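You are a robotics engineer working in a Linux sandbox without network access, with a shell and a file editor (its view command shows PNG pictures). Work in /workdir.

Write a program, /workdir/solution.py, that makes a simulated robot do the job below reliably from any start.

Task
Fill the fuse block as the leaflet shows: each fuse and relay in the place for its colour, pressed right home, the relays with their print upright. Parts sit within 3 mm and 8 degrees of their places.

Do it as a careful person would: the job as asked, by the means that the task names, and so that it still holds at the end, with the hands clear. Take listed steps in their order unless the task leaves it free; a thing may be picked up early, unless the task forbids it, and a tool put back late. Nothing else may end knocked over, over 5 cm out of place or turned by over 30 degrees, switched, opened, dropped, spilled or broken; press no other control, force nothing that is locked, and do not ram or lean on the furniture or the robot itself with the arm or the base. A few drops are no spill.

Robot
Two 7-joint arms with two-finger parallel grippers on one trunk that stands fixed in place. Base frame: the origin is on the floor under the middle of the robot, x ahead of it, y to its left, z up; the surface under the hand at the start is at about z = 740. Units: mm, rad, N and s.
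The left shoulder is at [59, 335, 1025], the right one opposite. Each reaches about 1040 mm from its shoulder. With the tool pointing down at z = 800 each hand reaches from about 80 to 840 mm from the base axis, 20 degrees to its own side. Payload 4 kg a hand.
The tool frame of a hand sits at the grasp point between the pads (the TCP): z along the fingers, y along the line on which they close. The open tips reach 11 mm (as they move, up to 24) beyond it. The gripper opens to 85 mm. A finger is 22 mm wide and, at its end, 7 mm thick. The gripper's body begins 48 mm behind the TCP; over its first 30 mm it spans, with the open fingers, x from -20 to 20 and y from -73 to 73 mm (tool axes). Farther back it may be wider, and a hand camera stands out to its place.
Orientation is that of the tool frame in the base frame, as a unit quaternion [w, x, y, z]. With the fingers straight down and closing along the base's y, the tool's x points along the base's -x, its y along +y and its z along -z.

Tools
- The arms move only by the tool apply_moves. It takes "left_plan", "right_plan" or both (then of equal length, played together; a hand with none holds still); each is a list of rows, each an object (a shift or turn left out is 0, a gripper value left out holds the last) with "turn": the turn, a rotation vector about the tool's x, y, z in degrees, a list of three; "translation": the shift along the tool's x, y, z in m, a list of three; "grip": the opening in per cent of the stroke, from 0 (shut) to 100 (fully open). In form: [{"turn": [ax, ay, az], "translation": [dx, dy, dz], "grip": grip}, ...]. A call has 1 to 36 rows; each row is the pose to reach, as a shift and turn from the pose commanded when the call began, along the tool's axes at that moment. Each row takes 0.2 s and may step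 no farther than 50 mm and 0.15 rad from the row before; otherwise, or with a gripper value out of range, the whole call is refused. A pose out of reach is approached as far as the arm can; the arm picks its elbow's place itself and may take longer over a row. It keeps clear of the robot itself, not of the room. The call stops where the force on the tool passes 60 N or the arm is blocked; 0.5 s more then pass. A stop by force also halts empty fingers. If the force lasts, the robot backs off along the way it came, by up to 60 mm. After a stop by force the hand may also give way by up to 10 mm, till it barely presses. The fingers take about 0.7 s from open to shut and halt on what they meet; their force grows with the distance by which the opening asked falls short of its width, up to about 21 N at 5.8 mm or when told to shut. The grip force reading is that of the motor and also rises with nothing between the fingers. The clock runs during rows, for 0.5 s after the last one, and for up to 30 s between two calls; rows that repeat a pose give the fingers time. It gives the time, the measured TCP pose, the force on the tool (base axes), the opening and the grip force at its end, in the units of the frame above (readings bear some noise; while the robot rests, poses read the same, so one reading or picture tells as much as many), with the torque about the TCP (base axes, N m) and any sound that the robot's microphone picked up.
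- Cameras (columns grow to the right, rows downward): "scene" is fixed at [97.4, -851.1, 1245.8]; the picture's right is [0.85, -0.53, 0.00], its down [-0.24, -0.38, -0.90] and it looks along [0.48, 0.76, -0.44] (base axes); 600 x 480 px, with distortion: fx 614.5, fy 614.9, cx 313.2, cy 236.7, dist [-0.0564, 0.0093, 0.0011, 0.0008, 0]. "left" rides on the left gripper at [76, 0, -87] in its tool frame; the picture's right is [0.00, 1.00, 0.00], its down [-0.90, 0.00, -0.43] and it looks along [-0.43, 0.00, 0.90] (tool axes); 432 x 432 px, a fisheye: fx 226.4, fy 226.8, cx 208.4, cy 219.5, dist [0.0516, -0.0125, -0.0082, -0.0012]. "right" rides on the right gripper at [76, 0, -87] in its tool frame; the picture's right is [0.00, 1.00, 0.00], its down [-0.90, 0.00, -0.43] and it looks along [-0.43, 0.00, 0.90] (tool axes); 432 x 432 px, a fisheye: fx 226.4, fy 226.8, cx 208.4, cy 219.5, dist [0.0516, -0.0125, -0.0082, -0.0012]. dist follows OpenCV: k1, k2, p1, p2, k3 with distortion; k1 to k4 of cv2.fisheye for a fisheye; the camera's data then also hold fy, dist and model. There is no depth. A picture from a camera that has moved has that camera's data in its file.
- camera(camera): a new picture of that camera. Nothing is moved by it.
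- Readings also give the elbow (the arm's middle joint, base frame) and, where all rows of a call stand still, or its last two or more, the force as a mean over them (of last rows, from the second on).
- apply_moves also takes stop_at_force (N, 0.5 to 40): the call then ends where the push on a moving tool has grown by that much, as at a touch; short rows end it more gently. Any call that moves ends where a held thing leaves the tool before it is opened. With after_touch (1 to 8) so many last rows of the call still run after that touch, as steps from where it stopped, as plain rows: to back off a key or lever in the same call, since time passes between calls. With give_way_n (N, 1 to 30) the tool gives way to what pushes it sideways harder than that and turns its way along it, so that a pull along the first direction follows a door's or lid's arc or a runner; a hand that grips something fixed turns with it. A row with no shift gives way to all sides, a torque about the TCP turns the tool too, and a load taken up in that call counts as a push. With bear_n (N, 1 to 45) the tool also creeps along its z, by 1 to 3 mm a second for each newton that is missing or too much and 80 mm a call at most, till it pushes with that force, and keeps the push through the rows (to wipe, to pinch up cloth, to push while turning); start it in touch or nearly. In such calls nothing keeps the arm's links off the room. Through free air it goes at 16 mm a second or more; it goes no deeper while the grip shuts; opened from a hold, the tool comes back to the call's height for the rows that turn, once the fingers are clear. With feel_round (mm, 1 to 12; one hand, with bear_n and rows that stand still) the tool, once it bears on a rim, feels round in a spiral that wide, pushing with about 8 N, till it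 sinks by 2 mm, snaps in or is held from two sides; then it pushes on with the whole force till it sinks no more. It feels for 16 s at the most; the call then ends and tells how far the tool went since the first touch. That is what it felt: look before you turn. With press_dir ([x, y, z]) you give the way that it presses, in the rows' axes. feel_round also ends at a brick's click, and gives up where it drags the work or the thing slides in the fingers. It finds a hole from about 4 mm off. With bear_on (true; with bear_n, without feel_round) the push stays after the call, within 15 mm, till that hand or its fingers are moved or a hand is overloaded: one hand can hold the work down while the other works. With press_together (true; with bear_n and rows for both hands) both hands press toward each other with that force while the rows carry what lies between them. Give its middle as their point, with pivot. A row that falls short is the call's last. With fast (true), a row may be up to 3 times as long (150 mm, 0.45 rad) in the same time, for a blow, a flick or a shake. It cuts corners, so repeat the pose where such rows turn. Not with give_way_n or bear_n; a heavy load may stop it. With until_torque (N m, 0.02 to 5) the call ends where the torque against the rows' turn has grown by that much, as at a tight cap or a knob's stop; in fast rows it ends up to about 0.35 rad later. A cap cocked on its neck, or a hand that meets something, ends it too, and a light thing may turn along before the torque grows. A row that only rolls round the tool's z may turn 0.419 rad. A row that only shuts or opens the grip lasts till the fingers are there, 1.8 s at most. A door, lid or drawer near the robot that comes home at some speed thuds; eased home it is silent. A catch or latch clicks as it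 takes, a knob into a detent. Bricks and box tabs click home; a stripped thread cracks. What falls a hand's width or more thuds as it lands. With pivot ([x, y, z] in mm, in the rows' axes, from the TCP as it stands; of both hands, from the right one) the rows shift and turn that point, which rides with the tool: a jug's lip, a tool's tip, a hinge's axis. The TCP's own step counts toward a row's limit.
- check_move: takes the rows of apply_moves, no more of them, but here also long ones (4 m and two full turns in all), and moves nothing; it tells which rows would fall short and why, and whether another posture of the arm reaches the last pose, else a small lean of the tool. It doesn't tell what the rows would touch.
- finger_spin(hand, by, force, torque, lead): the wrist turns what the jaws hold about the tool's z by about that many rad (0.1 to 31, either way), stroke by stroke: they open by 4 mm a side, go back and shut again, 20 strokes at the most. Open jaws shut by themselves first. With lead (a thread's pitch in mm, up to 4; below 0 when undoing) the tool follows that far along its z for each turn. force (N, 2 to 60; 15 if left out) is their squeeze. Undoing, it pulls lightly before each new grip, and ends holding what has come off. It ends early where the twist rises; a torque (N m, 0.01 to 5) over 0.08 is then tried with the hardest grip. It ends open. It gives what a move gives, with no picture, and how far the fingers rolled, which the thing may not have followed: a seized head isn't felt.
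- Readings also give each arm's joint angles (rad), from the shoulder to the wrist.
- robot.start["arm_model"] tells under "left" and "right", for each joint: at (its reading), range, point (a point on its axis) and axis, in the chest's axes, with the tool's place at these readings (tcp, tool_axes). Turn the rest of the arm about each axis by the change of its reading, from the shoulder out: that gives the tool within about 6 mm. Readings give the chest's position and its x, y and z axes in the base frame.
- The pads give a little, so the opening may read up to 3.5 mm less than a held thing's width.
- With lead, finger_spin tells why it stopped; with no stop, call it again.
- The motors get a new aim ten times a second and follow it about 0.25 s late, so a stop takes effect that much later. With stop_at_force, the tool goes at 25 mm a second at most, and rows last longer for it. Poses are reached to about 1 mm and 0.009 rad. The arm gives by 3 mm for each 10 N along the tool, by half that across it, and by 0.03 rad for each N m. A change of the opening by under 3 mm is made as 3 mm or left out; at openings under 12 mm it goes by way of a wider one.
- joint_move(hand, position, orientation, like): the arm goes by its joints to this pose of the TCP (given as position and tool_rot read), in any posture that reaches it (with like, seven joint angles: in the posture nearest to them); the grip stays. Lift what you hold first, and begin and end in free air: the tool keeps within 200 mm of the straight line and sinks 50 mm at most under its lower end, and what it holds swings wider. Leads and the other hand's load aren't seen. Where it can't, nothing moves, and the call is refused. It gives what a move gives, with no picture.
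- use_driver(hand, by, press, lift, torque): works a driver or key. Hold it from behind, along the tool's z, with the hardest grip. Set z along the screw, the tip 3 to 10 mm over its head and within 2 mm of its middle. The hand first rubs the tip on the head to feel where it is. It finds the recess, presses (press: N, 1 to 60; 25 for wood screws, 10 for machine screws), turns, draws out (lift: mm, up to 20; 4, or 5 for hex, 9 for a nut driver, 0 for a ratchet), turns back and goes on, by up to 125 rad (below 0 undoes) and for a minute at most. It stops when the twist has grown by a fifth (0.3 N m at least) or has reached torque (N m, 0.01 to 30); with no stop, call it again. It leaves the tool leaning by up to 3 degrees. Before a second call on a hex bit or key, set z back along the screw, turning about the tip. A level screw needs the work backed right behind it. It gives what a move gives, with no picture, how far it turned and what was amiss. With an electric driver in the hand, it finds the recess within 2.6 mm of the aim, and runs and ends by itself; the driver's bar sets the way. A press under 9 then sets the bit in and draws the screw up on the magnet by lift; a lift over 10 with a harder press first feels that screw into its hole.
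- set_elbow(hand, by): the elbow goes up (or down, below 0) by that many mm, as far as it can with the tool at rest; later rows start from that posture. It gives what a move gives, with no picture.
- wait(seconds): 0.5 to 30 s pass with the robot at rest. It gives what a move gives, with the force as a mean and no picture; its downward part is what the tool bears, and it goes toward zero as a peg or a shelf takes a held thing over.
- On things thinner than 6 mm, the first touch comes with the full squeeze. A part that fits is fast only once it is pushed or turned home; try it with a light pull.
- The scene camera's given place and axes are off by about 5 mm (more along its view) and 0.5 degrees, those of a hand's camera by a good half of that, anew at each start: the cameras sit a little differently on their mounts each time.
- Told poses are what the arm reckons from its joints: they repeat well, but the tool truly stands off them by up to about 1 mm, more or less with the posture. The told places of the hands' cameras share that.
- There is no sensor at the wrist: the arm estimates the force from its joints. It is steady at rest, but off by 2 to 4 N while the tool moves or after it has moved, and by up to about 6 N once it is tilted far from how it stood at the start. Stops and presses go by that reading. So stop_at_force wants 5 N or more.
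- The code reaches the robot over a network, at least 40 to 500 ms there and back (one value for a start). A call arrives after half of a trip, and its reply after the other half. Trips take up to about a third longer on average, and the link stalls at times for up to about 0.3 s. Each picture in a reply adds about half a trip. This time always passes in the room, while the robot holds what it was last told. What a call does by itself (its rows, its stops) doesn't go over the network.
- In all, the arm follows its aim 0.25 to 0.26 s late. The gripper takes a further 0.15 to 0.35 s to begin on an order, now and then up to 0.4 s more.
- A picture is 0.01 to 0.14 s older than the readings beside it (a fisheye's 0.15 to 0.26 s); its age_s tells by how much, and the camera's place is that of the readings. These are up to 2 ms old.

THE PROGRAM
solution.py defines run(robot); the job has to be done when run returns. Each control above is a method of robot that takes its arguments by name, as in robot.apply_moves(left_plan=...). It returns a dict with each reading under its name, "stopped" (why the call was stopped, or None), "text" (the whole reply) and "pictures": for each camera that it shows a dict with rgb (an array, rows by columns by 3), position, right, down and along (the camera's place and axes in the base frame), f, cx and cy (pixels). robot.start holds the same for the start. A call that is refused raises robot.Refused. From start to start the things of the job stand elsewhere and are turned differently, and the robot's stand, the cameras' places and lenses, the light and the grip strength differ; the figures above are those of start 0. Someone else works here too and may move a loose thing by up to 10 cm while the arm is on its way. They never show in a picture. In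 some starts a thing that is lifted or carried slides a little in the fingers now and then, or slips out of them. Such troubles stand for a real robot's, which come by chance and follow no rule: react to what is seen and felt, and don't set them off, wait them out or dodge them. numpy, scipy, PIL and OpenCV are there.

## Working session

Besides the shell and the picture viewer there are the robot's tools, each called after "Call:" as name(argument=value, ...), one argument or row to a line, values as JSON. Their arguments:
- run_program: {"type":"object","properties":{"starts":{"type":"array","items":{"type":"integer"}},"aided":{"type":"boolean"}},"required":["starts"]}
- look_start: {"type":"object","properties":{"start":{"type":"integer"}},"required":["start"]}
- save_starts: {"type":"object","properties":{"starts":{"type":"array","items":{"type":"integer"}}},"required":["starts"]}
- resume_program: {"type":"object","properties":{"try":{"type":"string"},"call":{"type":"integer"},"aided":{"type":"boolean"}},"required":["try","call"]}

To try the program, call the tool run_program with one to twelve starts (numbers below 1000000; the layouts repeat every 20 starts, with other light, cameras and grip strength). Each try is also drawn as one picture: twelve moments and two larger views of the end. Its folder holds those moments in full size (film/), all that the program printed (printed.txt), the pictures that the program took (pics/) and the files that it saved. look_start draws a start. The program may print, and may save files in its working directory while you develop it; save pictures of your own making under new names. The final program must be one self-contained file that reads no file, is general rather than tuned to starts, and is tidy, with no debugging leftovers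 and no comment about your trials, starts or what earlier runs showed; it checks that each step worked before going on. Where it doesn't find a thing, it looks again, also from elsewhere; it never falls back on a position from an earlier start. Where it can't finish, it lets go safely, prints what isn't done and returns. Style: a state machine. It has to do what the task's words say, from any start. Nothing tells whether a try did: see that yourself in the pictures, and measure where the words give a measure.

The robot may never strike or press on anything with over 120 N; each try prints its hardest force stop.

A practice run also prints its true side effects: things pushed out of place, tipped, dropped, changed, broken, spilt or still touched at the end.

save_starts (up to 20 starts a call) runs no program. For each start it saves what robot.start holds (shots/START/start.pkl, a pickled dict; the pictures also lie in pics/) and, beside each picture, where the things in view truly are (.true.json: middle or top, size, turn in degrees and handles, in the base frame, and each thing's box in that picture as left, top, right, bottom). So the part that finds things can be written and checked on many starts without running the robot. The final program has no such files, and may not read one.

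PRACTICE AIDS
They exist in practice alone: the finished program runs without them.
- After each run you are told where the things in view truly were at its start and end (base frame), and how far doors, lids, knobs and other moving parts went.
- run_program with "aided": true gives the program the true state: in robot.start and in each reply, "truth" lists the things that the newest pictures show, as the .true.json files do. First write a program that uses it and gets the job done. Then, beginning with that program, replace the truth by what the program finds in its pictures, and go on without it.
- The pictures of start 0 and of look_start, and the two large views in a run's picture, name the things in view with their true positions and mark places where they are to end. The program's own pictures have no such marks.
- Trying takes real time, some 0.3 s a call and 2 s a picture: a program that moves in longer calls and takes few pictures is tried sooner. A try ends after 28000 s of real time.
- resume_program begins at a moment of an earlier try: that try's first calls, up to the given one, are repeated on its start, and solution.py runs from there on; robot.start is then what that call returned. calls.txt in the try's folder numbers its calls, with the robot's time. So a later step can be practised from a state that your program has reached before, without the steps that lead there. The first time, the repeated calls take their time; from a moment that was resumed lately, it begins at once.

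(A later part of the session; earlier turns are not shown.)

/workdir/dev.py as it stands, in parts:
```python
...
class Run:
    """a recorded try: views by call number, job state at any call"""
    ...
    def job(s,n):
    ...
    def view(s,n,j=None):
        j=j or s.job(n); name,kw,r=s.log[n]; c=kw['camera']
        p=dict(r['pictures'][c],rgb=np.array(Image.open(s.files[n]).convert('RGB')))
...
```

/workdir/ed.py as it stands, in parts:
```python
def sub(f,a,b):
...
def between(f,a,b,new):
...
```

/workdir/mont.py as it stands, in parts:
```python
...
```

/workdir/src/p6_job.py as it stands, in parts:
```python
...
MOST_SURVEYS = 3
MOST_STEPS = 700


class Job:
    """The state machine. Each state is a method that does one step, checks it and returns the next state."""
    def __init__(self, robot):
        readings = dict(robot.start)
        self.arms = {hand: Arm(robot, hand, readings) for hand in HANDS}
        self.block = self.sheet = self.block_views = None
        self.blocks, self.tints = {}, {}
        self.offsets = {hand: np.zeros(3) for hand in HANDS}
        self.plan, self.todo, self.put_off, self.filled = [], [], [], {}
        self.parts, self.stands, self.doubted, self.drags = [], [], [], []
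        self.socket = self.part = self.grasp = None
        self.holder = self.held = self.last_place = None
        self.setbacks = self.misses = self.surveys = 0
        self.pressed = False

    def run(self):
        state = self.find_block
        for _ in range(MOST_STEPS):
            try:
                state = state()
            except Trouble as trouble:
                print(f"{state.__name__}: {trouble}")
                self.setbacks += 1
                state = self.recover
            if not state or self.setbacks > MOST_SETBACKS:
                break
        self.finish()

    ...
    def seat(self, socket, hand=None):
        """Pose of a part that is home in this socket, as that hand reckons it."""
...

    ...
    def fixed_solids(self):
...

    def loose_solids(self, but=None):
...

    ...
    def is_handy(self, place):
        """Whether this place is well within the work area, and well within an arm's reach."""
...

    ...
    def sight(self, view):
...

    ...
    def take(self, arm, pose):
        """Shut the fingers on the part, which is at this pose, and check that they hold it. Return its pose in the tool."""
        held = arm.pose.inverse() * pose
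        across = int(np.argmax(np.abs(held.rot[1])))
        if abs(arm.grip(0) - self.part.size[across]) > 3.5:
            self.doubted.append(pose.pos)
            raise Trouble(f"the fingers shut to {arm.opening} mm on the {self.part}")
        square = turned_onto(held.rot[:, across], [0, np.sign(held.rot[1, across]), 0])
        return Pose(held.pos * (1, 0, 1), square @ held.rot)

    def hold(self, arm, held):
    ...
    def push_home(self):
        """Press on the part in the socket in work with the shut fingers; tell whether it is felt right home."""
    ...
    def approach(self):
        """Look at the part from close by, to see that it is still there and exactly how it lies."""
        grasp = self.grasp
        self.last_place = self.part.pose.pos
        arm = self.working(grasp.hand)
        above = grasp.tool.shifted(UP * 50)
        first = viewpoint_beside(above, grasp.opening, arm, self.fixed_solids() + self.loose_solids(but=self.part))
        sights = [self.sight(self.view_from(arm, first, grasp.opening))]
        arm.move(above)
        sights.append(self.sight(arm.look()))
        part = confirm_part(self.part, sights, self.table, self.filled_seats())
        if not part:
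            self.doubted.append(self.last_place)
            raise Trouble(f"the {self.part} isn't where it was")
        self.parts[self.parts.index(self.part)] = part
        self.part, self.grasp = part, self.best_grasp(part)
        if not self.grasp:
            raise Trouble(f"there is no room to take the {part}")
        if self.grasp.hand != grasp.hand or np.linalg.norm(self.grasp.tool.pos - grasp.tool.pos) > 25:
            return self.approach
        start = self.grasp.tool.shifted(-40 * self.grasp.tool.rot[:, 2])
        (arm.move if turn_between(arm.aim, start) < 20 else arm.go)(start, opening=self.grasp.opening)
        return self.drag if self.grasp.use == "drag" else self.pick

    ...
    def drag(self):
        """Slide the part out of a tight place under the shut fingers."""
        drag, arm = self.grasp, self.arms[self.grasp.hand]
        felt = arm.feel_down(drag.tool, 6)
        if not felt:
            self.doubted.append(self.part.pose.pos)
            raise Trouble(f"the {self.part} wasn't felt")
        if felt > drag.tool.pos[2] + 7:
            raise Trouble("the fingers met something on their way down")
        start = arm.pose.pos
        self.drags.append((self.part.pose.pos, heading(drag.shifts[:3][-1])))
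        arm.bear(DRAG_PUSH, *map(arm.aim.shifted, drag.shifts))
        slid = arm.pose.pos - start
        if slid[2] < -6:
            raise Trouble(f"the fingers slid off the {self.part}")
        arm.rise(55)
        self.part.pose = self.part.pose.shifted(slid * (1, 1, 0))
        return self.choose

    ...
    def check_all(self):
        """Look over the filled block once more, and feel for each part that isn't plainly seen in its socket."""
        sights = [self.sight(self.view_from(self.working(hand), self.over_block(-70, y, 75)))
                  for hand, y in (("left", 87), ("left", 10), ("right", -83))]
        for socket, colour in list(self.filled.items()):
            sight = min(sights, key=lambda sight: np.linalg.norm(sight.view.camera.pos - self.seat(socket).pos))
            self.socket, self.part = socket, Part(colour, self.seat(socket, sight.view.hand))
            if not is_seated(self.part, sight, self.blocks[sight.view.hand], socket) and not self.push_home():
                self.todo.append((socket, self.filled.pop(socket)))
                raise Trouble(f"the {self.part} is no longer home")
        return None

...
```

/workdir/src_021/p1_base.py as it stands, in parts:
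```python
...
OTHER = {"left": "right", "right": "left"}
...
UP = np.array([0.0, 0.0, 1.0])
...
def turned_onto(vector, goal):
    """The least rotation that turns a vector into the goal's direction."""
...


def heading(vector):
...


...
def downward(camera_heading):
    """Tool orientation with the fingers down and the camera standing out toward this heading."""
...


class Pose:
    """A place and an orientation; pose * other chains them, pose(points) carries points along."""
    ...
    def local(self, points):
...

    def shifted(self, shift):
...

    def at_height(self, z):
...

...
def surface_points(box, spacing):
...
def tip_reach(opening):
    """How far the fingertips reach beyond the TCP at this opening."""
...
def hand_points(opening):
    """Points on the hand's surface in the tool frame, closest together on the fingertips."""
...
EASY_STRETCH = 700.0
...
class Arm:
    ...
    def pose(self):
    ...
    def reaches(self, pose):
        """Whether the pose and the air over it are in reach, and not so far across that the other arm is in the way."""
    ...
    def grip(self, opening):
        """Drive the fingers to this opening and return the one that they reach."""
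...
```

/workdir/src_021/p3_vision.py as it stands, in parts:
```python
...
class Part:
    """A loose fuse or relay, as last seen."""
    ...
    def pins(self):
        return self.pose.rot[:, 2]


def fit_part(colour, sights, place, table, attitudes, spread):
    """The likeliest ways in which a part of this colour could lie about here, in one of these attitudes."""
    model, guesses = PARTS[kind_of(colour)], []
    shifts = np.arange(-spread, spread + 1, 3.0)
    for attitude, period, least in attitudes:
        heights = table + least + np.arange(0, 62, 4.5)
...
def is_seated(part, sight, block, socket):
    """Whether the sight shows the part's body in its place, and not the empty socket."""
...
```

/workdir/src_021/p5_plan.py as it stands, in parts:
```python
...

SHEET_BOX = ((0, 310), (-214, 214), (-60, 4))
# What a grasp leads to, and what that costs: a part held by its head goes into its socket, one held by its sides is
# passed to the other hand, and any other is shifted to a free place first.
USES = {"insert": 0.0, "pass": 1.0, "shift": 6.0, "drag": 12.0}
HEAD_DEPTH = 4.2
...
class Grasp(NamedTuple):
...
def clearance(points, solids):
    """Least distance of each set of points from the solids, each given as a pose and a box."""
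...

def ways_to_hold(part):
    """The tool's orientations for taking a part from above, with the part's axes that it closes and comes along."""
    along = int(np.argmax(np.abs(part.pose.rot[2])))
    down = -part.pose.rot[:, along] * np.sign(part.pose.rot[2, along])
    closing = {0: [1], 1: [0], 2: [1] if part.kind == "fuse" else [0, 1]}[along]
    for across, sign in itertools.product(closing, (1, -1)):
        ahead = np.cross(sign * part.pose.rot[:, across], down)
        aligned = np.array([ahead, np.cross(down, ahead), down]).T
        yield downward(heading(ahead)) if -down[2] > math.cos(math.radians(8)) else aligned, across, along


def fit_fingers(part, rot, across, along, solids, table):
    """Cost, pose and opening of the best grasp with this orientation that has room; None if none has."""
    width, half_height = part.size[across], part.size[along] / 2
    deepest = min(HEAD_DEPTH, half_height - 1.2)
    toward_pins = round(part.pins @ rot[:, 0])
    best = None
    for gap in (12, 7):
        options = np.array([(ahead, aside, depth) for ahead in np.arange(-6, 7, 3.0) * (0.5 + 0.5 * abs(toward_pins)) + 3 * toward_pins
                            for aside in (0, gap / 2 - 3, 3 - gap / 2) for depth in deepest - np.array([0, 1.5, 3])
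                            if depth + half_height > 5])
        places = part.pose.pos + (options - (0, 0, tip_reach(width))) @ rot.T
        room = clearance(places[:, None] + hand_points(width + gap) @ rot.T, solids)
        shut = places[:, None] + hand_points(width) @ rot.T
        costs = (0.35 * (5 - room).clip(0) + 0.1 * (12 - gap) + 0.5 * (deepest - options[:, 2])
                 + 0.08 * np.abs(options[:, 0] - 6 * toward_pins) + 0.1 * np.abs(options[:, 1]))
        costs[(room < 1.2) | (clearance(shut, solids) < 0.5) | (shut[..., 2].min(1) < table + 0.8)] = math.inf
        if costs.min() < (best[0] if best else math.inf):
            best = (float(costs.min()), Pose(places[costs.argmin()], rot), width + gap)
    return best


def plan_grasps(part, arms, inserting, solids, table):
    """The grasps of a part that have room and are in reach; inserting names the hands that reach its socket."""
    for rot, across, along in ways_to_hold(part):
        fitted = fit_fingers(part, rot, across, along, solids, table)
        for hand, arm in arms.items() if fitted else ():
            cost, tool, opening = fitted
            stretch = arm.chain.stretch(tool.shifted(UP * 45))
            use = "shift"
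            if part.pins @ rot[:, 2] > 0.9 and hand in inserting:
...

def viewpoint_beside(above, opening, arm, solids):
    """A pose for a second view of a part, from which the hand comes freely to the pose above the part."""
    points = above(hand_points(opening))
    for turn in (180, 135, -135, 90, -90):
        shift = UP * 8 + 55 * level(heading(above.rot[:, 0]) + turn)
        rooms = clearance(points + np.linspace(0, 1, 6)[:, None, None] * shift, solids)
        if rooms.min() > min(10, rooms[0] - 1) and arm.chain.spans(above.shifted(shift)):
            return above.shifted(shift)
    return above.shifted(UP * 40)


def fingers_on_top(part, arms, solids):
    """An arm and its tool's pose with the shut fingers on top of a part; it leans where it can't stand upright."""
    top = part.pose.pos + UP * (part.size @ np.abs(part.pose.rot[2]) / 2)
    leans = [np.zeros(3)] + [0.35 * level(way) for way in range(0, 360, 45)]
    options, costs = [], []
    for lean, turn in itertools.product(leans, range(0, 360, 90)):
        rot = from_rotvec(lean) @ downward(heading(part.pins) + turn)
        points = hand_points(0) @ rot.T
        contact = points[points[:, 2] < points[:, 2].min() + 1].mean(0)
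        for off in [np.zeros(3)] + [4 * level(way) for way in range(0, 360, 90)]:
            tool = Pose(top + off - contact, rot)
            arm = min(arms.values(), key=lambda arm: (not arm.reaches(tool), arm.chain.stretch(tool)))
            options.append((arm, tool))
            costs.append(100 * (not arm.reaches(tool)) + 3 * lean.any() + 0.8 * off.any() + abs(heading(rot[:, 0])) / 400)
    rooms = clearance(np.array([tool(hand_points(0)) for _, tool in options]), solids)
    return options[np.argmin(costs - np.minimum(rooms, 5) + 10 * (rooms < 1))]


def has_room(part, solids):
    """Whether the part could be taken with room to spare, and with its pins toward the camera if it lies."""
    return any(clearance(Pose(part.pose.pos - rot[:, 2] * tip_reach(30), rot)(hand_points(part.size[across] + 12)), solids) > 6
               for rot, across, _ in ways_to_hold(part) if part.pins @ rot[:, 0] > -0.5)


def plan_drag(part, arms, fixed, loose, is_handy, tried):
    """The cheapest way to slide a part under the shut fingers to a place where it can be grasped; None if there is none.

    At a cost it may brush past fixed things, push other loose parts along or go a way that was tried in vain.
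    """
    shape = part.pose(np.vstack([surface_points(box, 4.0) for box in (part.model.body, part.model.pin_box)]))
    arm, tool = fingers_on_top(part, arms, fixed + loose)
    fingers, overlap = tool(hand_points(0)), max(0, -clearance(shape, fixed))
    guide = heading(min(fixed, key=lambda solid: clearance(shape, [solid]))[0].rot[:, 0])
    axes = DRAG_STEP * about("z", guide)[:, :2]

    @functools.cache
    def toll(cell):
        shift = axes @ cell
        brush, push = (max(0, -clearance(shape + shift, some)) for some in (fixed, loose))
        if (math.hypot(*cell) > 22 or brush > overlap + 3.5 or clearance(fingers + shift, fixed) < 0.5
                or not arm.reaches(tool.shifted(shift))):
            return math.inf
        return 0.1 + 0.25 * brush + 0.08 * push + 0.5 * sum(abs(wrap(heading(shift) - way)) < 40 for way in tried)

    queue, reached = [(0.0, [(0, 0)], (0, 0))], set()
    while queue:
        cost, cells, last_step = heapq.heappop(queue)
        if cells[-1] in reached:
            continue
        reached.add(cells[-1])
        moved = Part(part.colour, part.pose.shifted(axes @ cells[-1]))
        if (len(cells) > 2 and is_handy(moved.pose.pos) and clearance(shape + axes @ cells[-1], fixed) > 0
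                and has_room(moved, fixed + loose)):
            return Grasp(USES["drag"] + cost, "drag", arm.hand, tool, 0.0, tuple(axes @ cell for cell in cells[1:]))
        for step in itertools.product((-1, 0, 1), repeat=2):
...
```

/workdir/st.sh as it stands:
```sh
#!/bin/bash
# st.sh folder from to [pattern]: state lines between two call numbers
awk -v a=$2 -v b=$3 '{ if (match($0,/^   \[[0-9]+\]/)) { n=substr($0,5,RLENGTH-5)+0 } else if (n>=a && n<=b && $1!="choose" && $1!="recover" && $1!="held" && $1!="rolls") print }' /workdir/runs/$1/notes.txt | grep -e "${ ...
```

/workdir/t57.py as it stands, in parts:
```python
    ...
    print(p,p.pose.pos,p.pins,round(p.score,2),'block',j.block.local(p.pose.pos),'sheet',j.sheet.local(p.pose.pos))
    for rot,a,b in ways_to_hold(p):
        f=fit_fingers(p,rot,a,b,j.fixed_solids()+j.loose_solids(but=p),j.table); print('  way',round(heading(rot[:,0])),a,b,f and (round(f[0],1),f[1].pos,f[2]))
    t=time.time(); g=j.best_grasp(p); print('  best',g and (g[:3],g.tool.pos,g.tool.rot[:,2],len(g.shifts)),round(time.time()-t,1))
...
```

```bash
cd /workdir && export OMP_NUM_THREADS=1 OPENBLAS_NUM_THREADS=1; cat ed.py; python3 - <<'E'
from dev import *
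for s in (15,14,0):
    r=Run(f'021_start{s}'); j=r.job(120)
    for n,l in enumerate(r.log[:60]):
        t=[x for x in l[2].get('truth',[]) if 'leaf' in str(x).lower() or 'easel' in str(x).lower()]
        if t: print(n,[{k:v for k,v in x.items() if k!='box'} for x in t]); break
    print('sheet',j.sheet.pos,j.sheet([150,0,0]))
E
cat src/p4_leaflet.py | head -45
```

```text
def sub(f,a,b):
    s=open(f).read(); assert s.count(a)==1,(f,a,s.count(a)); open(f,'w').write(s.replace(a,b))
def between(f,a,b,new):
    s=open(f).read(); i=s.index(a); k=s.index(b,i) if b else len(s); open(f,'w').write(s[:i]+new+s[k:]); return s[i:k]
p1,p2,p3,p4,p5,p6=['/workdir/src/'+n for n in 'p1_base.py p2_block.py p3_vision.py p4_leaflet.py p5_plan.py p6_job.py'.split()]
0 [{'name': 'fuse leaflet', 'centre': [667.0, 2.0, 873.0], 'size': [420.0, 193.0, 265.0], 'yaw': -94.0, 'tilt': 0, 'foot_top_z': [740.0, 1005.0]}]
sheet [568.62   9.85 740.35] [643.4    4.15 870.25]
3 [{'name': 'fuse leaflet', 'centre': [682.0, 141.0, 873.0], 'size': [420.0, 193.0, 265.0], 'yaw': -93.0, 'tilt': 0, 'foot_top_z': [740.0, 1005.0]}]
sheet [585.58 146.   740.15] [660.46 141.91 870.05]
0 [{'name': 'fuse leaflet', 'centre': [724.0, -142.0, 873.0], 'size': [420.0, 193.0, 265.0], 'yaw': -91.0, 'tilt': 0, 'foot_top_z': [740.0, 1005.0]}]
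sheet [ 626.14 -139.25  740.15] [ 701.13 -140.22  870.05]


# ------------------------------------------------------------------ the leaflet

# The sheet's frame lies in the middle of its foot line, with x up the slope and y to the left.
SHEET_SLOPE = 60.0
PLAN_MARKS = [(43.1 + 0.413 * x, -101.2 + 0.413 * y) for _, (x, y, _) in SOCKETS]
STEP_ICONS = [(267, y) for y in (10.5, -90.5, -191.5)] + [(178, y) for y in (111.5, 10.5, -90.5, -191.5)]
COLOURS = (*FUSE_HUES, *RELAY_COLOURS)


def mosaic(views, points):
    """The views blended on a grid of points, each mostly as the nearest camera shows it; plain where none does."""
    weights = 1e-9
    total = weights * np.median(views[0].rgb[views[0].clear > 0])
    for view in views:
        image, seen = view.sample(points)
        weight = (seen * (150 / np.linalg.norm(points - view.camera.pos, axis=-1)) ** 8)[..., None]
        total, weights = total + image * weight, weights + weight
    return (total / weights).astype(np.float32)


def draw_sheet(step):
    """Brightness of the sheet's lower part: two dark pictures of the block under a row of steps."""
    x, y, _ = plane_grid(Pose(), (8, 188), (-204, 204), step).transpose(2, 0, 1)
    image = np.ones(x.shape, np.float32)
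    image[(np.abs(x - 124) < 26) & (np.abs((y - 3) % 101 - 54) < 44)] = 0.6
    image[(np.abs(x - 41.9) < 26.7) & (np.abs(y + 101.1) < 59.7)] = 0.2
    image[(np.abs(x - 49.5 - 0.13 * (y - 101)) < 25) & (np.abs(y - 101 + 0.14 * (x - 49.5)) < 60)] = 0.2
    return blurred(image, 0.8)


def find_leaflet(views, block):
    """Pose of the leaflet's sheet, which stands behind the block; None if it isn't seen."""
    def sheet_at(x, y, yaw):
        return block * Pose([x, y, -BLOCK_HEIGHT], about("z", yaw) @ about("y", -SHEET_SLOPE))

    def likeness(values, step, reach=0):
        points = plane_grid(sheet_at(*values), (8, 188), (-204 - reach, 204 + reach), step)
        return cv2.matchTemplate(grey(mosaic(views, points)), draw_sheet(step), cv2.TM_CCOEFF_NORMED)[0]

    guesses = [(scores.max(), x, 4 * scores.argmax() - 140, yaw)
               for x, yaw in itertools.product(range(70, 211, 10), range(-12, 13, 4))
               for scores in [likeness((x, 0, yaw), 4, 140)]]
    start = np.array(max(guesses)[1:], float)
```

```bash
cd /workdir && export OMP_NUM_THREADS=1 OPENBLAS_NUM_THREADS=1; cat > e.py <<'E'
from ed import *
between(p5,"def ways_to_hold(part):","def viewpoint_beside",'''def ways_to_hold(part):
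    """Ways to take a part from above: the tool's orientation, the part's width and height in it, and its best use.

    A part that leans is taken square to its faces, or else pinched with the fingers upright.
    """
    along = int(np.argmax(np.abs(part.pose.rot[2])))
    down = -part.pose.rot[:, along] * np.sign(part.pose.rot[2, along])
    leaning = -down[2] < math.cos(math.radians(8))
    for across, sign in itertools.product({0, 1} - {along}, (1, -1)):
        closing = sign * part.pose.rot[:, across]
        rot = upright = downward(heading(closing) + 90)
        if leaning:
            rot = np.array([np.cross(closing, down), closing, down]).T
            yield upright, *(part.size @ np.abs(part.pose.rot.T @ upright))[1:], "pinch"
        use = "shift"
        if part.pins @ rot[:, 2] > 0.9 and (across == 1 or part.kind == "relay"):
            use = "insert"
        elif part.pins @ rot[:, 0] > 0.9 and (across == 0 or part.kind == "relay"):
            use = "pass"
        yield rot, part.size[across], part.size[along], use


def fit_fingers(part, rot, width, height, solids, table):
    """Cost, pose and opening of the best grasp with this orientation that has room; None if none has."""
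    deepest = min(HEAD_DEPTH, height / 2 - 1.2)
    toward_pins = round(part.pins @ rot[:, 0])
    best = None
    for gap in (12, 7):
        options = np.array([(ahead, aside, depth) for ahead in np.arange(-6, 7, 3.0) * (0.5 + 0.5 * abs(toward_pins)) + 3 * toward_pins
                            for aside in (0, gap / 2 - 3, 3 - gap / 2) for depth in deepest - np.array([0, 1.5, 3])
                            if depth + height / 2 > 5])
        places = part.pose.pos + (options - (0, 0, tip_reach(width))) @ rot.T
        room = clearance(places[:, None] + hand_points(round(width + gap)) @ rot.T, solids)
        shut = places[:, None] + hand_points(round(width)) @ rot.T
        costs = (0.35 * (5 - room).clip(0) + 0.1 * (12 - gap) + 0.5 * (deepest - options[:, 2])
                 + 0.08 * np.abs(options[:, 0] - 6 * toward_pins) + 0.1 * np.abs(options[:, 1]))
        costs[(room < 1.2) | (clearance(shut, solids) < 0.5) | (shut[..., 2].min(1) < table + 0.8)] = math.inf
        if costs.min() < (best[0] if best else math.inf):
            best = (float(costs.min()), Pose(places[costs.argmin()], rot), width + gap)
    return best


def plan_grasps(part, arms, inserting, solids, table):
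    """The grasps of a part that have room and are in reach; inserting names the hands that reach its socket."""
    for rot, width, height, best_use in ways_to_hold(part):
        fitted = fit_fingers(part, rot, width, height, solids, table)
        for hand, arm in arms.items() if fitted else ():
            cost, tool, opening = fitted
            out_of_reach = {"insert": hand not in inserting, "pass": OTHER[hand] not in inserting}
            use = "shift" if out_of_reach.get(best_use) else best_use
            if arm.reaches(tool):
                stretch = arm.chain.stretch(tool.shifted(UP * 45))
                awkward = stretch / 2000 + 0.05 * max(0, stretch - EASY_STRETCH) + abs(heading(rot[:, 0])) / 900
                yield Grasp(USES[use] + cost + awkward, use, hand, tool, opening)


''')
sub(p5,'''"shift": 6.0, "drag": 12.0}''','''"shift": 6.0, "pinch": 7.0, "drag": 12.0}''')
sub(p5,'''    top = part.pose.pos + UP * (part.size @ np.abs(part.pose.rot[2]) / 2)
''','''    shape = part.shape
    top = part.pose.at_height(shape[np.linalg.norm((shape - part.pose.pos)[:, :2], axis=1) < 9, 2].max()).pos
''')
sub(p5,'''hand_points(part.size[across] + 12)), solids) > 6
               for rot, across, _ in ways_to_hold(part)''','''hand_points(round(width + 12))), solids) > 6
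               for rot, width, _, _ in ways_to_hold(part)''')
sub(p5,'''    shape = part.pose(np.vstack([surface_points(box, 4.0) for box in (part.model.body, part.model.pin_box)]))
''','''    shape = part.shape
''')
sub(p5,'''        if (math.hypot(*cell) > 22 or brush > overlap + 3.5 or clearance(fingers + shift, fixed) < 0.5
                or not arm.reaches(tool.shifted(shift))):
''','''        if brush > overlap + 3.5 or clearance(fingers + shift, fixed) < 0.5 or not arm.reaches(tool.shifted(shift)):
''')
sub(p5,'''    while queue:
''','''    while queue and len(reached) < 1200:
''')
sub(p3,'''        return self.pose.rot[:, 2]

''','''        return self.pose.rot[:, 2]

    @property
    def shape(self):
        """Points all over its body and round its pins."""
        return self.pose(np.vstack([surface_points(box, 4.0) for box in (self.model.body, self.model.pin_box)]))

''')
sub(p6,'''        if abs(arm.grip(0) - self.part.size[across]) > 3.5:
''','''        if not self.part.size[across] - 3.5 < arm.grip(0) < self.part.size @ np.abs(held.rot[1]) + 3.5:
''')
sub(p6,'''        square = turned_onto(held.rot[:, across], [0, np.sign(held.rot[1, across]), 0])
        return Pose(held.pos * (1, 0, 1), square @ held.rot)
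''','''        if arm.opening < self.part.size[across] + 3.5:
            held.rot = turned_onto(held.rot[:, across], [0, np.sign(held.rot[1, across]), 0]) @ held.rot
        return Pose(held.pos * (1, 0, 1), held.rot)
''')
sub(p6,'''        start = arm.pose.pos
        self.drags''','''        start = arm.pose.pos
        self.setbacks += 1
        self.drags''')
sub(p6,'''        self.pressed = False

    def run''','''        self.pressed, self.jostled = False, set()

    def run''')
sub(p6,'''        start = self.grasp.tool.shifted(-40''','''        self.jostled |= {socket for socket in self.filled if math.dist(self.seat(socket).pos, part.pose.pos) < 65}
        start = self.grasp.tool.shifted(-40''')
sub(p6,'''"""Look over the filled block once more, and feel for each part that isn't plainly seen in its socket."""''',
'''"""Look over the filled block once more, and press each part that was jostled or isn't plainly seen in its socket."""''')
sub(p6,'''            if not is_seated(self.part, sight, self.blocks[sight.view.hand], socket) and not self.push_home():
''','''            in_doubt = socket in self.jostled or not is_seated(self.part, sight, self.blocks[sight.view.hand], socket)
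            if in_doubt and not self.push_home():
''')
sub(p6,"            except Trouble as trouble:\n                print(f\"{state","            except FAULTS as trouble:\n                print(f\"{state")
sub(p6,"            except Trouble as trouble:\n                print(f\"finish","            except FAULTS as trouble:\n                print(f\"finish")
sub(p6,"MOST_STEPS = 700\n","MOST_STEPS = 700\n# A picture or a fit that makes no sense is a setback like any other.\nFAULTS = (Trouble, ArithmeticError, LookupError, ValueError, cv2.error)\n")
E
python3 e.py && sed -i 's/for rot,a,b in ways_to_hold(p):/for rot,a,b,u in ways_to_hold(p):/; s/round(heading(rot\[:,0\])),a,b,f/round(heading(rot[:,0])),round(a,1),round(b,1),u,f/' t55.py t57.py && timeout 200 python3 t57.py 021_start15 661 red; ./st.sh 021_start14 0 3000 | grep -n "drag\|pass_over" | tail -16; ./st.sh 021_start9 0 3000 | grep -n "drag\|pass_over" | tail -12; ./st.sh 021_start18 0 3000 | grep -n "drag\|pass_over" | tail -52 | awk 'NR%10==1'
```

```text
survey 9
red fuse [561.37  85.85 744.65] [-1.   -0.07 -0.05] 2.25 block [ 82.87  54.41 -29.7 ] sheet [-2.78 75.23 13.41]
  way 4 29.0 8.0 shift None
  way -176 29.0 8.0 pass None
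  best None 1.3
sheet in block [ 90.08 -21.6  -34.  ] [[ 0.5   0.08 -0.86]
 [-0.04  1.    0.07]
 [ 0.87  0.    0.5 ]]
165:drag n1098 grey s12 at [267.6 -246 752.7] pins [0 -0 10] sc 1.92 drag right cost 12.6 op 0.0 h -41
168:approach n1111 grey s12 at [271.7 -241.6 752.7] pins [-0 -0 10] sc 1.68 drag right cost 12.6 op 0.0 h -0
169:drag n1117 grey s12 at [271.4 -241.7 752.7] pins [-0 -0 10] sc 1.75 drag right cost 12.6 op 0.0 h 1
172:approach n1130 grey s12 at [269.9 -239 752.7] pins [-0 0 10] sc 1.66 drag right cost 12.6 op 0.0 h -11
173:drag n1138 grey s12 at [269.3 -239.6 752.7] pins [-0 -0 10] sc 1.75 drag right cost 12.6 op 0.0 h 38
176:approach n1193 grey s12 at [268 -238.5 752.7] pins [-0 -0 10] sc 1.57 drag right cost 12.6 op 0.0 h 7
177:drag n1201 grey s12 at [267.5 -239.3 752.7] pins [0 0 10] sc 1.75 drag right cost 12.6 op 0.0 h 43
180:approach n1214 grey s12 at [267.6 -238.7 752.7] pins [-0 -0 10] sc 1.61 drag right cost 12.6 op 0.0 h 12
181:drag n1222 grey s12 at [266.9 -239.5 752.7] pins [-0 0 10] sc 1.69 drag right cost 12.6 op 0.0 h -0
184:approach n1235 grey s12 at [267.1 -235.3 752.7] pins [0 -0 10] sc 1.68 drag right cost 12.6 op 0.0 h -7
185:drag n1243 grey s12 at [266.5 -235.4 752.7] pins [0 -0 10] sc 1.84 drag right cost 12.6 op 0.0 h -25
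188:approach n1256 grey s12 at [269 -231.6 752.7] pins [-0 -0 10] sc 1.64 drag right cost 12.6 op 0.0 h -40
189:drag n1264 grey s12 at [269.6 -231.8 752.7] pins [-0 0 10] sc 1.59 drag right cost 12.6 op 0.0 h 12
192:approach n1319 grey s12 at [269.6 -228.8 752.7] pins [-0 0 10] sc 1.57 drag right cost 12.5 op 0.0 h -7
193:drag n1325 grey s12 at [269.1 -229.2 752.7] pins [0 0 10] sc 1.80 drag right cost 12.5 op 0.0 h -17
242:pass_over n1768 white s8 at [508.7 -31.3 786.7] pins [0 0 -10] sc 1.79
162:approach n1135 blue s11 at [567.2 331.5 751.4] pins [-0 -0 10] sc 1.50 drag left cost 13.4 op 0.0 h -19
163:drag n1140 blue s11 at [567.1 331.8 751.4] pins [0 -0 10] sc 1.60 drag left cost 13.4 op 0.0 h -8
166:approach n1157 blue s11 at [567.1 330 751.4] pins [0 -0 10] sc 1.60 drag left cost 13.5 op 0.0 h -2
167:drag n1162 blue s11 at [567 330.1 751.4] pins [0 -0 10] sc 1.66 drag left cost 13.5 op 0.0 h 14
170:approach n1179 blue s11 at [567.1 330.2 751.4] pins [-0 -0 10] sc 1.60 drag left cost 13.5 op 0.0 h -51
171:drag n1187 blue s11 at [567.5 329.3 751.4] pins [0 -0 10] sc 1.65 drag left cost 13.5 op 0.0 h 11
174:approach n1254 blue s11 at [567.2 330.2 751.4] pins [-0 -0 10] sc 1.57 drag left cost 13.5 op 0.0 h 14
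175:drag n1261 blue s11 at [567.4 330.2 751.4] pins [-0 0 10] sc 1.64 drag left cost 13.5 op 0.0 h -9
178:approach n1278 blue s11 at [567.3 327.2 751.4] pins [0 -0 10] sc 1.53 drag left cost 13.5 op 0.0 h -6
179:drag n1285 blue s11 at [567.4 327.4 751.4] pins [0 0 10] sc 1.54 drag left cost 13.5 op 0.0 h 18
182:approach n1302 blue s11 at [567.6 328.6 751.4] pins [-0 -0 10] sc 1.60 drag left cost 13.5 op 0.0 h 8
183:drag n1307 blue s11 at [567.7 328.5 751.4] pins [0 -0 10] sc 1.63 drag left cost 13.5 op 0.0 h -8
255:drag n1366 white s5 at [340.4 -452.3 768.6] pins [0 -10 1] sc 1.51 drag right cost 12.2 op 0.0 h 3
265:drag n1408 white s5 at [358.7 -393.2 768.8] pins [1 -10 1] sc 1.53 drag right cost 12.2 op 0.0 h 3
275:drag n1453 white s5 at [362.9 -469.2 768.1] pins [0 -10 1] sc 1.49 drag right cost 12.2 op 0.0 h 1
285:drag n1498 white s5 at [352.2 -529.8 768.6] pins [0 -10 1] sc 1.56 drag right cost 12.2 op 0.0 h 1
295:drag n1543 white s5 at [350.9 -543.8 769.7] pins [0 -10 1] sc 1.60 drag right cost 12.2 op 0.0 h 2
305:drag n1588 white s5 at [350.9 -525.9 767.1] pins [0 -10 0] sc 1.66 drag right cost 12.2 op 0.0 h 2
```

```bash
cd /workdir && export OMP_NUM_THREADS=1 OPENBLAS_NUM_THREADS=1; cat > t58.py <<'E'
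from dev import *
r=Run('021_start15'); j=r.job(662)
p=[p for p in j.parts if p.colour=='red'][0]
fixed,loose=j.fixed_solids(),j.loose_solids(but=p)
arm,tool=fingers_on_top(p,j.arms,fixed+loose)
print(arm.hand,j.block.local(tool.pos),j.block.rot.T@tool.rot)
f=tool(hand_points(0))
for k,s in enumerate(fixed):
    c=clearance(f,[s]); d=clearance(p.shape,[s])
    if min(c,d)<15: print(k,np.round(c,1),np.round(d,1))
for dy in range(0,-330,-24):
    print(dy,[ (round(float(clearance(p.shape+j.block.rot@(dx,dy,0),fixed)),1),round(float(clearance(f+j.block.rot@(dx,dy,0),fixed)),1),int(arm.reaches(tool.shifted(j.block.rot@(dx,dy,0))))) for dx in (-8,0,8,16)])
E
timeout 100 python3 t58.py
```

```text
left [78.87 54.41 -1.67] [[-1.   -0.07  0.  ]
 [-0.07  1.    0.  ]
 [ 0.    0.   -1.  ]]
0 11.4 2.5
1 6.5 -1.9
4 12.1 11.4
23 4.7 -1.4
0 [(-3.1, 3.4, 1), (-1.9, 4.7, 1), (-8.1, -2.2, 1), (-13.0, -9.1, 1)]
-24 [(-3.1, 3.4, 1), (-2.9, 3.1, 1), (-9.0, -3.8, 1), (-14.6, -10.7, 1)]
-48 [(-3.1, 3.4, 1), (-4.5, 1.5, 1), (-9.9, -5.4, 1), (-16.2, -12.3, 1)]
-72 [(-3.1, 3.4, 1), (-6.1, -0.1, 1), (-10.9, -7.0, 1), (-17.8, -13.9, 1)]
-96 [(-3.1, 3.4, 1), (-7.7, -1.7, 1), (-12.5, -8.6, 1), (-19.1, -15.5, 1)]
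-120 [(-3.1, 3.4, 1), (-8.7, -3.3, 1), (-14.0, -10.2, 1), (-20.0, -17.1, 1)]
-144 [(-4.0, 2.1, 1), (-9.6, -4.9, 1), (-15.6, -11.8, 1), (-20.9, -18.5, 1)]
-168 [(-5.6, 0.5, 1), (-10.5, -6.4, 1), (-17.2, -13.4, 1), (-21.9, -19.4, 1)]
-192 [(-7.2, -1.1, 1), (-11.9, -8.0, 1), (-18.8, -14.9, 1), (-22.8, -20.3, 1)]
-216 [(-8.4, -2.7, 1), (-13.5, -9.6, 1), (-19.7, -16.5, 1), (-23.7, -21.5, 1)]
-240 [(-9.3, -4.3, 1), (-15.1, -11.2, 1), (-20.6, -18.1, 1), (-24.6, -23.1, 1)]
-264 [(-10.2, -5.9, 0), (-16.2, -12.8, 0), (-21.0, -19.1, 0), (-24.7, -24.3, 0)]
-288 [(-9.6, -6.1, 0), (-14.7, -10.8, 0), (-18.6, -13.9, 0), (-19.2, -18.0, 0)]
-312 [(6.5, 6.6, 0), (5.9, 1.6, 0), (5.3, -1.3, 0), (4.7, -8.2, 0)]
```

```bash
cd /workdir && export OMP_NUM_THREADS=1 OPENBLAS_NUM_THREADS=1; cat > e.py <<'E'
from ed import *
between(p5,"def has_room(part, solids):","def plan_drag",'''def room_to_grasp(part, solids):
    """The room that the open hand has in its roomiest grasp of a part, with the pins toward the camera if it lies."""
    middle = part.pose.pos + 5 * part.pins * (1, 1, 0)
    return max(clearance(Pose(middle - rot[:, 2] * tip_reach(30), rot)(hand_points(round(width + 12))), solids)
               for rot, width, _, _ in ways_to_hold(part) if part.pins @ rot[:, 0] > -0.5)


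''')
between(p5,"    queue, reached = [(0.0",None,'''    queue, reached, best = [(USES["drag"], [(0, 0)], (0, 0))], set(), None
    while queue and len(reached) < 1200 and not (best and best.cost <= queue[0][0]):
        cost, cells, last_step = heapq.heappop(queue)
        if cells[-1] in reached:
            continue
        reached.add(cells[-1])
        moved = Part(part.colour, part.pose.shifted(axes @ cells[-1]))
        if len(cells) > 2 and is_handy(moved.pose.pos) and (room := room_to_grasp(moved, fixed + loose)) > 1:
            total = cost + max(0, 6 - room) + max(0, -2 * clearance(moved.shape, fixed))
            if not best or total < best.cost:
                best = Grasp(total, "drag", arm.hand, tool, 0.0, tuple(axes @ cell for cell in cells[1:]))
        for step in itertools.product((-1, 0, 1), repeat=2):
            cell = (cells[-1][0] + step[0], cells[-1][1] + step[1])
            if cell not in reached and toll(cell) < math.inf:
                more = toll(cell) * math.hypot(*step) + 0.05 * math.dist(step, last_step)
                heapq.heappush(queue, (cost + more, [*cells, cell], step))
    return best
''')
E
python3 e.py;  timeout 200 python3 t57.py 021_start15 661 red; timeout 200 python3 t55.py 021_start14 1098; timeout 200 python3 t55.py 021_start9 1140;  timeout 200 python3 t55.py 021_start18 1366 1453; ./st.sh 021_start14 0 3000 | grep  "yellow" | tail -5; cat t49.py
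```

```text
survey 9
red fuse [561.37  85.85 744.65] [-1.   -0.07 -0.05] 2.25 block [ 82.87  54.41 -29.7 ] sheet [-2.78 75.23 13.41]
  way 4 29.0 8.0 shift None
  way -176 29.0 8.0 pass None
  best None 1.2
sheet in block [ 90.08 -21.6  -34.  ] [[ 0.5   0.08 -0.86]
 [-0.04  1.    0.07]
 [ 0.87  0.    0.5 ]]
1098 drag grey relay [ 267.64 -246.02  752.75] [ 0. -0.  1.] block [-209.88 -327.43  -21.4 ] sheet [-137.12 -408.79  262.7 ]
  stands [(0, [389.0, 381.0, 740.0], 90), (1, [400.0, -178.0, 740.0], 86), (0, [489.0, 381.0, 740.0], 90), (1, [506.0, -177.0, 740.0], 75)]
  way 156 28.0 25.2 shift (0.0, array([ 267.64, -246.02,  771.78]), np.float64(40.0))
  way -24 28.0 25.2 shift (0.0, array([ 267.64, -246.02,  771.78]), np.float64(40.0))
  way -114 28.0 25.2 shift (0.0, array([ 267.64, -246.02,  771.78]), np.float64(40.0))
  way 66 28.0 25.2 shift (0.0, array([ 267.64, -246.02,  771.78]), np.float64(40.0))
  best ((12.636396103067892, 'drag', 'right'), array([ 270.64, -248.86,  803.36]), array([-0.  , -0.34, -0.94]), 4)
1140 drag blue fuse [567.09 331.8  751.45] [ 0. -0.  1.] block [-61.24 301.31 -23.2 ] sheet [-71.01 312.49 144.59]
  stands [(0, [626.0, 320.0, 741.0], 97), (0, [523.0, 336.0, 741.0], 92), (1, [501.0, -132.0, 741.0], 109), (1, [667.0, -262.0, 741.0], 102)]
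  way 172 29.0 21.6 shift (0.2, array([570.06, 331.39, 770.4 ]), np.float64(41.0))
  way -8 29.0 21.6 shift (0.2, array([570.06, 331.39, 770.4 ]), np.float64(41.0))
  way -98 8.0 21.6 shift None
  way 82 8.0 21.6 shift None
  best ((np.float64(6.507918975720352), 'shift', 'left'), array([570.06, 331.39, 770.4 ]), array([ 0.,  0., -1.]), 0)
1366 drag white relay [ 340.39 -452.27  768.57] [ 0.04 -1.    0.07] block [-189.14 -332.55   -5.18] sheet [-126.79 -346.5   277.25]
  stands [(0, [441.0, 180.0, 740.0], 90), (1, [439.0, -405.0, 740.0], 90), (1, [550.0, -408.0, 740.0], 63), (0, [541.0, 180.0, 740.0], 90)]
  way 96 40.9 41.1 pinch (0.0, array([ 341.  , -458.24,  786.23]), np.float64(52.85881982916745))
  way 93 28.0 28.0 shift (0.0, array([ 328.22, -457.83,  783.38]), np.float64(40.0))
  way -84 40.9 41.1 pinch (0.0, array([ 341.  , -458.24,  786.23]), np.float64(52.858819829167444))
  way -87 28.0 28.0 pass (0.0, array([ 328.22, -457.83,  783.38]), np.float64(40.0))
  best ((np.float64(7.257473031788578), 'pinch', 'right'), array([ 341.  , -458.24,  786.23]), array([ 0.,  0., -1.]), 0)
1453 drag white relay [ 362.92 -469.16  768.08] [ 0.03 -1.    0.07] block [-166.6  -349.42   -5.66] sheet [-116.24 -364.15  258.01]
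  stands [(0, [441.0, 180.0, 740.0], 90), (1, [439.0, -405.0, 740.0], 90), (1, [550.0, -408.0, 740.0], 63), (0, [541.0, 180.0, 740.0], 90)]
  way 95 41.0 41.1 pinch (0.0, array([ 363.44, -475.14,  785.73]), np.float64(53.01122466826421))
  way 91 28.0 28.0 shift (0.0, array([ 350.15, -474.55,  782.44]), np.float64(40.0))
  way -85 41.0 41.1 pinch (0.0, array([ 363.44, -475.14,  785.73]), np.float64(53.011224668264205))
  way -89 28.0 28.0 pass (0.0, array([ 350.15, -474.55,  782.44]), np.float64(40.0))
  best ((np.float64(7.2712468061710895), 'pinch', 'right'), array([ 363.44, -475.14,  785.73]), array([ 0.,  0., -1.]), 0)
search n168 yellow s8 at [318.8 281 744.4] pins [6 8 -1] sc 2.46
survey n182 yellow s8 at [318.8 281 744.4] pins [6 8 -1] sc 2.46
survey n230 yellow s8 at [318.8 281 744.4] pins [6 8 -1] sc 2.46
survey n292 yellow s8 at [318.8 281 744.4] pins [6 8 -1] sc 2.46
pass_over n354 yellow s8 at [318.8 281 744.4] pins [6 8 -1] sc 2.46
from t12 import *
seed=int(sys.argv[1]); rng=np.random.default_rng(seed); T=time.time(); N=0; res=collections.Counter(); out=[]
while time.time()-T<float(sys.argv[2]):
    s=int(rng.integers(20)); j=job_of(s)
    for a in j.arms.values(): a.middle=j.block.pos[1]
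    k=int(rng.integers(14)); j.filled=dict(j.todo[:k]); j.todo=j.todo[k:]
    j.parts=best_parts(j.parts,collections.Counter(c for _,c in j.todo))
    j.socket,colour=j.todo[0]; c=[p for p in j.parts if p.colour==colour]
    if not c: continue
    p=c[0]; att,_,h=ATTITUDES[p.kind][0]
    for _ in range(200):
        pos=j.block([rng.uniform(-235,200),rng.uniform(-480,560),-34+h]); p.pose=Pose(pos,about('z',rng.uniform(0,360))@att@about('z',90*int(rng.integers(4))*(p.kind=='relay')))
        shape=p.pose(np.vstack([surface_points(b,4.) for b in (p.model.body,p.model.pin_box)]))
        d=clearance(shape,j.fixed_solids()+j.loose_solids(but=p))
        if 0<d<12 or (d>0 and rng.random()<.05): break
    first=j.block.local(p.pose.pos); seq=''; t0=time.time()
    for _ in range(6):
        g=j.best_grasp(p)
        if not g: seq+='X'; break
        seq+=g.use[0]
        if g.use!='drag': break
        p.pose=p.pose.shifted(g.shifts[:10][-1])
    res[seq]+=1; N+=1
    if seq[-1] in 'Xd': out.append((s,p.kind,first[:2].round().tolist(),round(heading(p.pins)),seq,'base',j.block(first)[:2].round().tolist(),'sheet',j.sheet.local(j.block(first)).round().tolist(),round(time.time()-t0)))
print(N,dict(res))
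for o in out: print(*o)
```

```bash
cd /workdir && export OMP_NUM_THREADS=1 OPENBLAS_NUM_THREADS=1; cat >> t58.py <<'E'
print()
for dy in range(0,-72,-8):
    for dx in (0,-8):
        m=Part('red',p.pose.shifted(j.block.rot@(dx,dy,0)))
        rot=[w[0] for w in ways_to_hold(m) if m.pins@w[0][:,0]>0][0]
        pts=Pose(m.pose.pos+5*m.pins*(1,1,0)-rot[:,2]*tip_reach(30),rot)(hand_points(41))
        c=[(k,round(float(clearance(pts,[s])),1)) for k,s in enumerate(fixed+loose) if clearance(pts,[s])<6]
        print(dx,dy,j.is_handy(m.pose.pos),round(float(room_to_grasp(m,fixed+loose)),1),c,fit_fingers(m,rot,29,8,fixed+loose,j.table) is not None)
E
timeout 100 python3 t58.py | tail -18
```

```text
0 0 True -8.0 [(1, 3.1), (4, -8.0), (23, 1.4)] False
-8 0 True -8.0 [(0, 1.0), (1, 0.5), (4, -8.0), (7, 4.8)] False
0 -8 True -0.0 [(1, 3.1), (4, -0.0), (23, 0.9)] False
-8 -8 True -0.0 [(0, 1.0), (1, 0.5), (4, -0.0), (7, 4.8)] False
0 -16 True 0.3 [(1, 3.1), (23, 0.3)] False
-8 -16 True 0.5 [(0, 1.0), (1, 0.5)] False
0 -24 True -0.2 [(1, 3.1), (23, -0.2)] False
-8 -24 True 0.5 [(0, 1.0), (1, 0.5)] False
0 -32 True -0.7 [(1, 3.1), (23, -0.7)] False
-8 -32 True 0.5 [(0, 1.0), (1, 0.5)] False
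0 -40 True -1.3 [(1, 3.1), (23, -1.3)] False
-8 -40 True 0.5 [(0, 1.0), (1, 0.5), (23, 5.6)] False
0 -48 True -1.8 [(1, 3.1), (23, -1.8)] False
-8 -48 True 0.5 [(0, 1.0), (1, 0.5), (23, 5.1)] False
0 -56 True -2.3 [(1, 3.1), (23, -2.3)] False
-8 -56 True 0.5 [(0, 1.0), (1, 0.5), (23, 4.6)] False
0 -64 True -2.9 [(1, 3.1), (23, -2.9)] False
-8 -64 True 0.5 [(0, 1.0), (1, 0.5), (11, 4.8), (23, 4.1)] False
```

```bash
cd /workdir && export OMP_NUM_THREADS=1 OPENBLAS_NUM_THREADS=1; sed -i 's/SHEET_BOX = ((0, 310), (-214, 214), (-60, 4))/SHEET_BOX = ((0, 310), (-214, 214), (-60, 2))/' src/p5_plan.py; timeout 200 python3 t57.py 021_start15 661 red; timeout 200 python3 t57.py 021_start14 182 yellow; (timeout 400 python3 t49.py 1 240 > /tmp/a1 &  timeout 400 python3 t49.py 2 240 > /tmp/a2; wait); cat /tmp/a1 /tmp/a2 | cut -c1-200
```

```text
survey 9
red fuse [561.37  85.85 744.65] [-1.   -0.07 -0.05] 2.25 block [ 82.87  54.41 -29.7 ] sheet [-2.78 75.23 13.41]
  way 4 29.0 8.0 shift None
  way -176 29.0 8.0 pass None
  best ((np.float64(20.760665940174157), 'drag', 'left'), array([557.37,  85.85, 772.67]), array([ 0.,  0., -1.]), 2) 0.7
sheet in block [ 90.08 -21.6  -34.  ] [[ 0.5   0.08 -0.86]
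 [-0.04  1.    0.07]
 [ 0.87  0.    0.5 ]]
survey 8
yellow fuse [553.55 110.   751.48] [-0.37 -0.43  0.83] 1.69 block [ 75.09  29.34 -22.67] sheet [ -5.2  -37.69  31.66]
  way -130 29.2 22.6 pinch None
  way -130 29.0 21.6 shift None
  way 50 29.2 22.6 pinch None
  way 50 29.0 21.6 shift None
  way -40 18.9 22.6 pinch None
  way -40 8.0 21.6 shift None
  way 140 18.9 22.6 pinch None
  way 140 8.0 21.6 shift None
  best ((14.582842712474612, 'drag', 'left'), array([557.55, 110.  , 786.71]), array([ 0.,  0., -1.]), 24) 3.6
sheet in block [107.03  65.42 -34.  ] [[ 0.5   0.05 -0.86]
 [-0.03  1.    0.05]
 [ 0.87  0.    0.5 ]]
609 {'p': 366, 'ds': 20, 'dp': 155, 'X': 22, 's': 38, 'dddp': 2, 'ddp': 4, 'dds': 2}
8 fuse [196.0, 275.0] -48 X base [776.0, 155.0] sheet [47.0, 226.0, -72.0] 0
9 fuse [192.0, -158.0] -93 X base [821.0, -127.0] sheet [51.0, -145.0, -80.0] 0
17 fuse [192.0, -48.0] -2 X base [721.0, -119.0] sheet [50.0, -52.0, -78.0] 0
16 fuse [181.0, -229.0] -109 X base [759.0, -299.0] sheet [51.0, -218.0, -79.0] 0
16 fuse [196.0, -118.0] -159 X base [775.0, -187.0] sheet [56.0, -106.0, -88.0] 0
15 fuse [165.0, -190.0] -1 X base [644.0, -158.0] sheet [47.0, -162.0, -73.0] 0
12 fuse [197.0, 57.0] 1 X base [777.0, -63.0] sheet [47.0, 77.0, -73.0] 0
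15 relay [199.0, 18.0] 63 X base [677.0, 49.0] sheet [65.0, 48.0, -84.0] 0
16 fuse [193.0, -86.0] -105 X base [771.0, -156.0] sheet [53.0, -75.0, -84.0] 0
9 fuse [196.0, 76.0] 103 X base [825.0, 107.0] sheet [53.0, 89.0, -82.0] 0
7 fuse [195.0, 173.0] 0 X base [776.0, 203.0] sheet [51.0, 170.0, -79.0] 0
6 fuse [194.0, 116.0] 116 X base [673.0, 96.0] sheet [50.0, 115.0, -78.0] 0
17 fuse [198.0, 155.0] -41 X base [727.0, 84.0] sheet [56.0, 150.0, -88.0] 0
13 fuse [193.0, -155.0] 61 X base [772.0, -75.0] sheet [53.0, -144.0, -83.0] 0
8 fuse [186.0, -31.0] -49 X base [765.0, -151.0] sheet [52.0, -80.0, -82.0] 0
10 fuse [198.0, 39.0] -77 X base [777.0, -31.0] sheet [50.0, 38.0, -78.0] 0
17 fuse [196.0, 187.0] -110 X base [724.0, 116.0] sheet [55.0, 182.0, -87.0] 0
6 fuse [194.0, 175.0] 109 X base [673.0, 155.0] sheet [50.0, 174.0, -79.0] 0
8 fuse [190.0, -30.0] -59 X base [770.0, -150.0] sheet [55.0, -79.0, -86.0] 0
4 fuse [199.0, 15.0] 46 X base [778.0, -106.0] sheet [50.0, -40.0, -79.0] 0
8 fuse [184.0, -51.0] -149 X base [764.0, -172.0] sheet [52.0, -101.0, -82.0] 0
16 fuse [184.0, -187.0] 96 X base [762.0, -257.0] sheet [51.0, -176.0, -80.0] 0
632 {'dp': 182, 'p': 360, 'ds': 17, 's': 47, 'ddp': 4, 'dds': 1, 'X': 20, 'dddp': 1}
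17 fuse [194.0, 82.0] 125 X base [723.0, 11.0] sheet [53.0, 77.0, -83.0] 0
8 fuse [186.0, -112.0] -113 X base [766.0, -232.0] sheet [56.0, -161.0, -88.0] 0
15 relay [200.0, -32.0] -162 X base [678.0, -1.0] sheet [67.0, -2.0, -88.0] 0
3 fuse [181.0, 241.0] 148 X base [711.0, 170.0] sheet [47.0, 223.0, -72.0] 0
17 fuse [194.0, 199.0] -151 X base [722.0, 129.0] sheet [55.0, 195.0, -86.0] 0
13 fuse [192.0, -105.0] 13 X base [771.0, -24.0] sheet [51.0, -94.0, -80.0] 0
17 fuse [198.0, 163.0] 166 X base [727.0, 92.0] sheet [56.0, 158.0, -89.0] 0
1 fuse [194.0, 198.0] -60 X base [724.0, 178.0] sheet [50.0, 160.0, -78.0] 0
17 fuse [191.0, -174.0] 7 X base [719.0, -244.0] sheet [47.0, -177.0, -73.0] 0
7 fuse [199.0, -195.0] 7 X base [778.0, -166.0] sheet [50.0, -198.0, -79.0] 0
17 fuse [199.0, 60.0] -33 X base [727.0, -10.0] sheet [55.0, 56.0, -86.0] 0
1 fuse [192.0, -148.0] 72 X base [722.0, -168.0] sheet [56.0, -186.0, -88.0] 0
1 fuse [200.0, 249.0] 58 X base [729.0, 228.0] sheet [51.0, 210.0, -81.0] 0
0 fuse [197.0, -183.0] 61 X base [724.0, -303.0] sheet [54.0, -162.0, -84.0] 0
2 fuse [198.0, -92.0] -44 X base [727.0, -114.0] sheet [52.0, -52.0, -82.0] 0
8 fuse [193.0, -28.0] 143 X base [773.0, -148.0] sheet [56.0, -77.0, -89.0] 0
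2 fuse [88.0, 49.0] -79 X base [618.0, 27.0] sheet [-6.0, 83.0, 19.0] 1
10 fuse [199.0, 49.0] 70 X base [778.0, -20.0] sheet [50.0, 48.0, -78.0] 0
10 fuse [194.0, 57.0] -9 X base [773.0, -12.0] sheet [48.0, 56.0, -75.0] 0
16 fuse [196.0, -13.0] 123 X base [775.0, -83.0] sheet [53.0, -2.0, -84.0] 0
```

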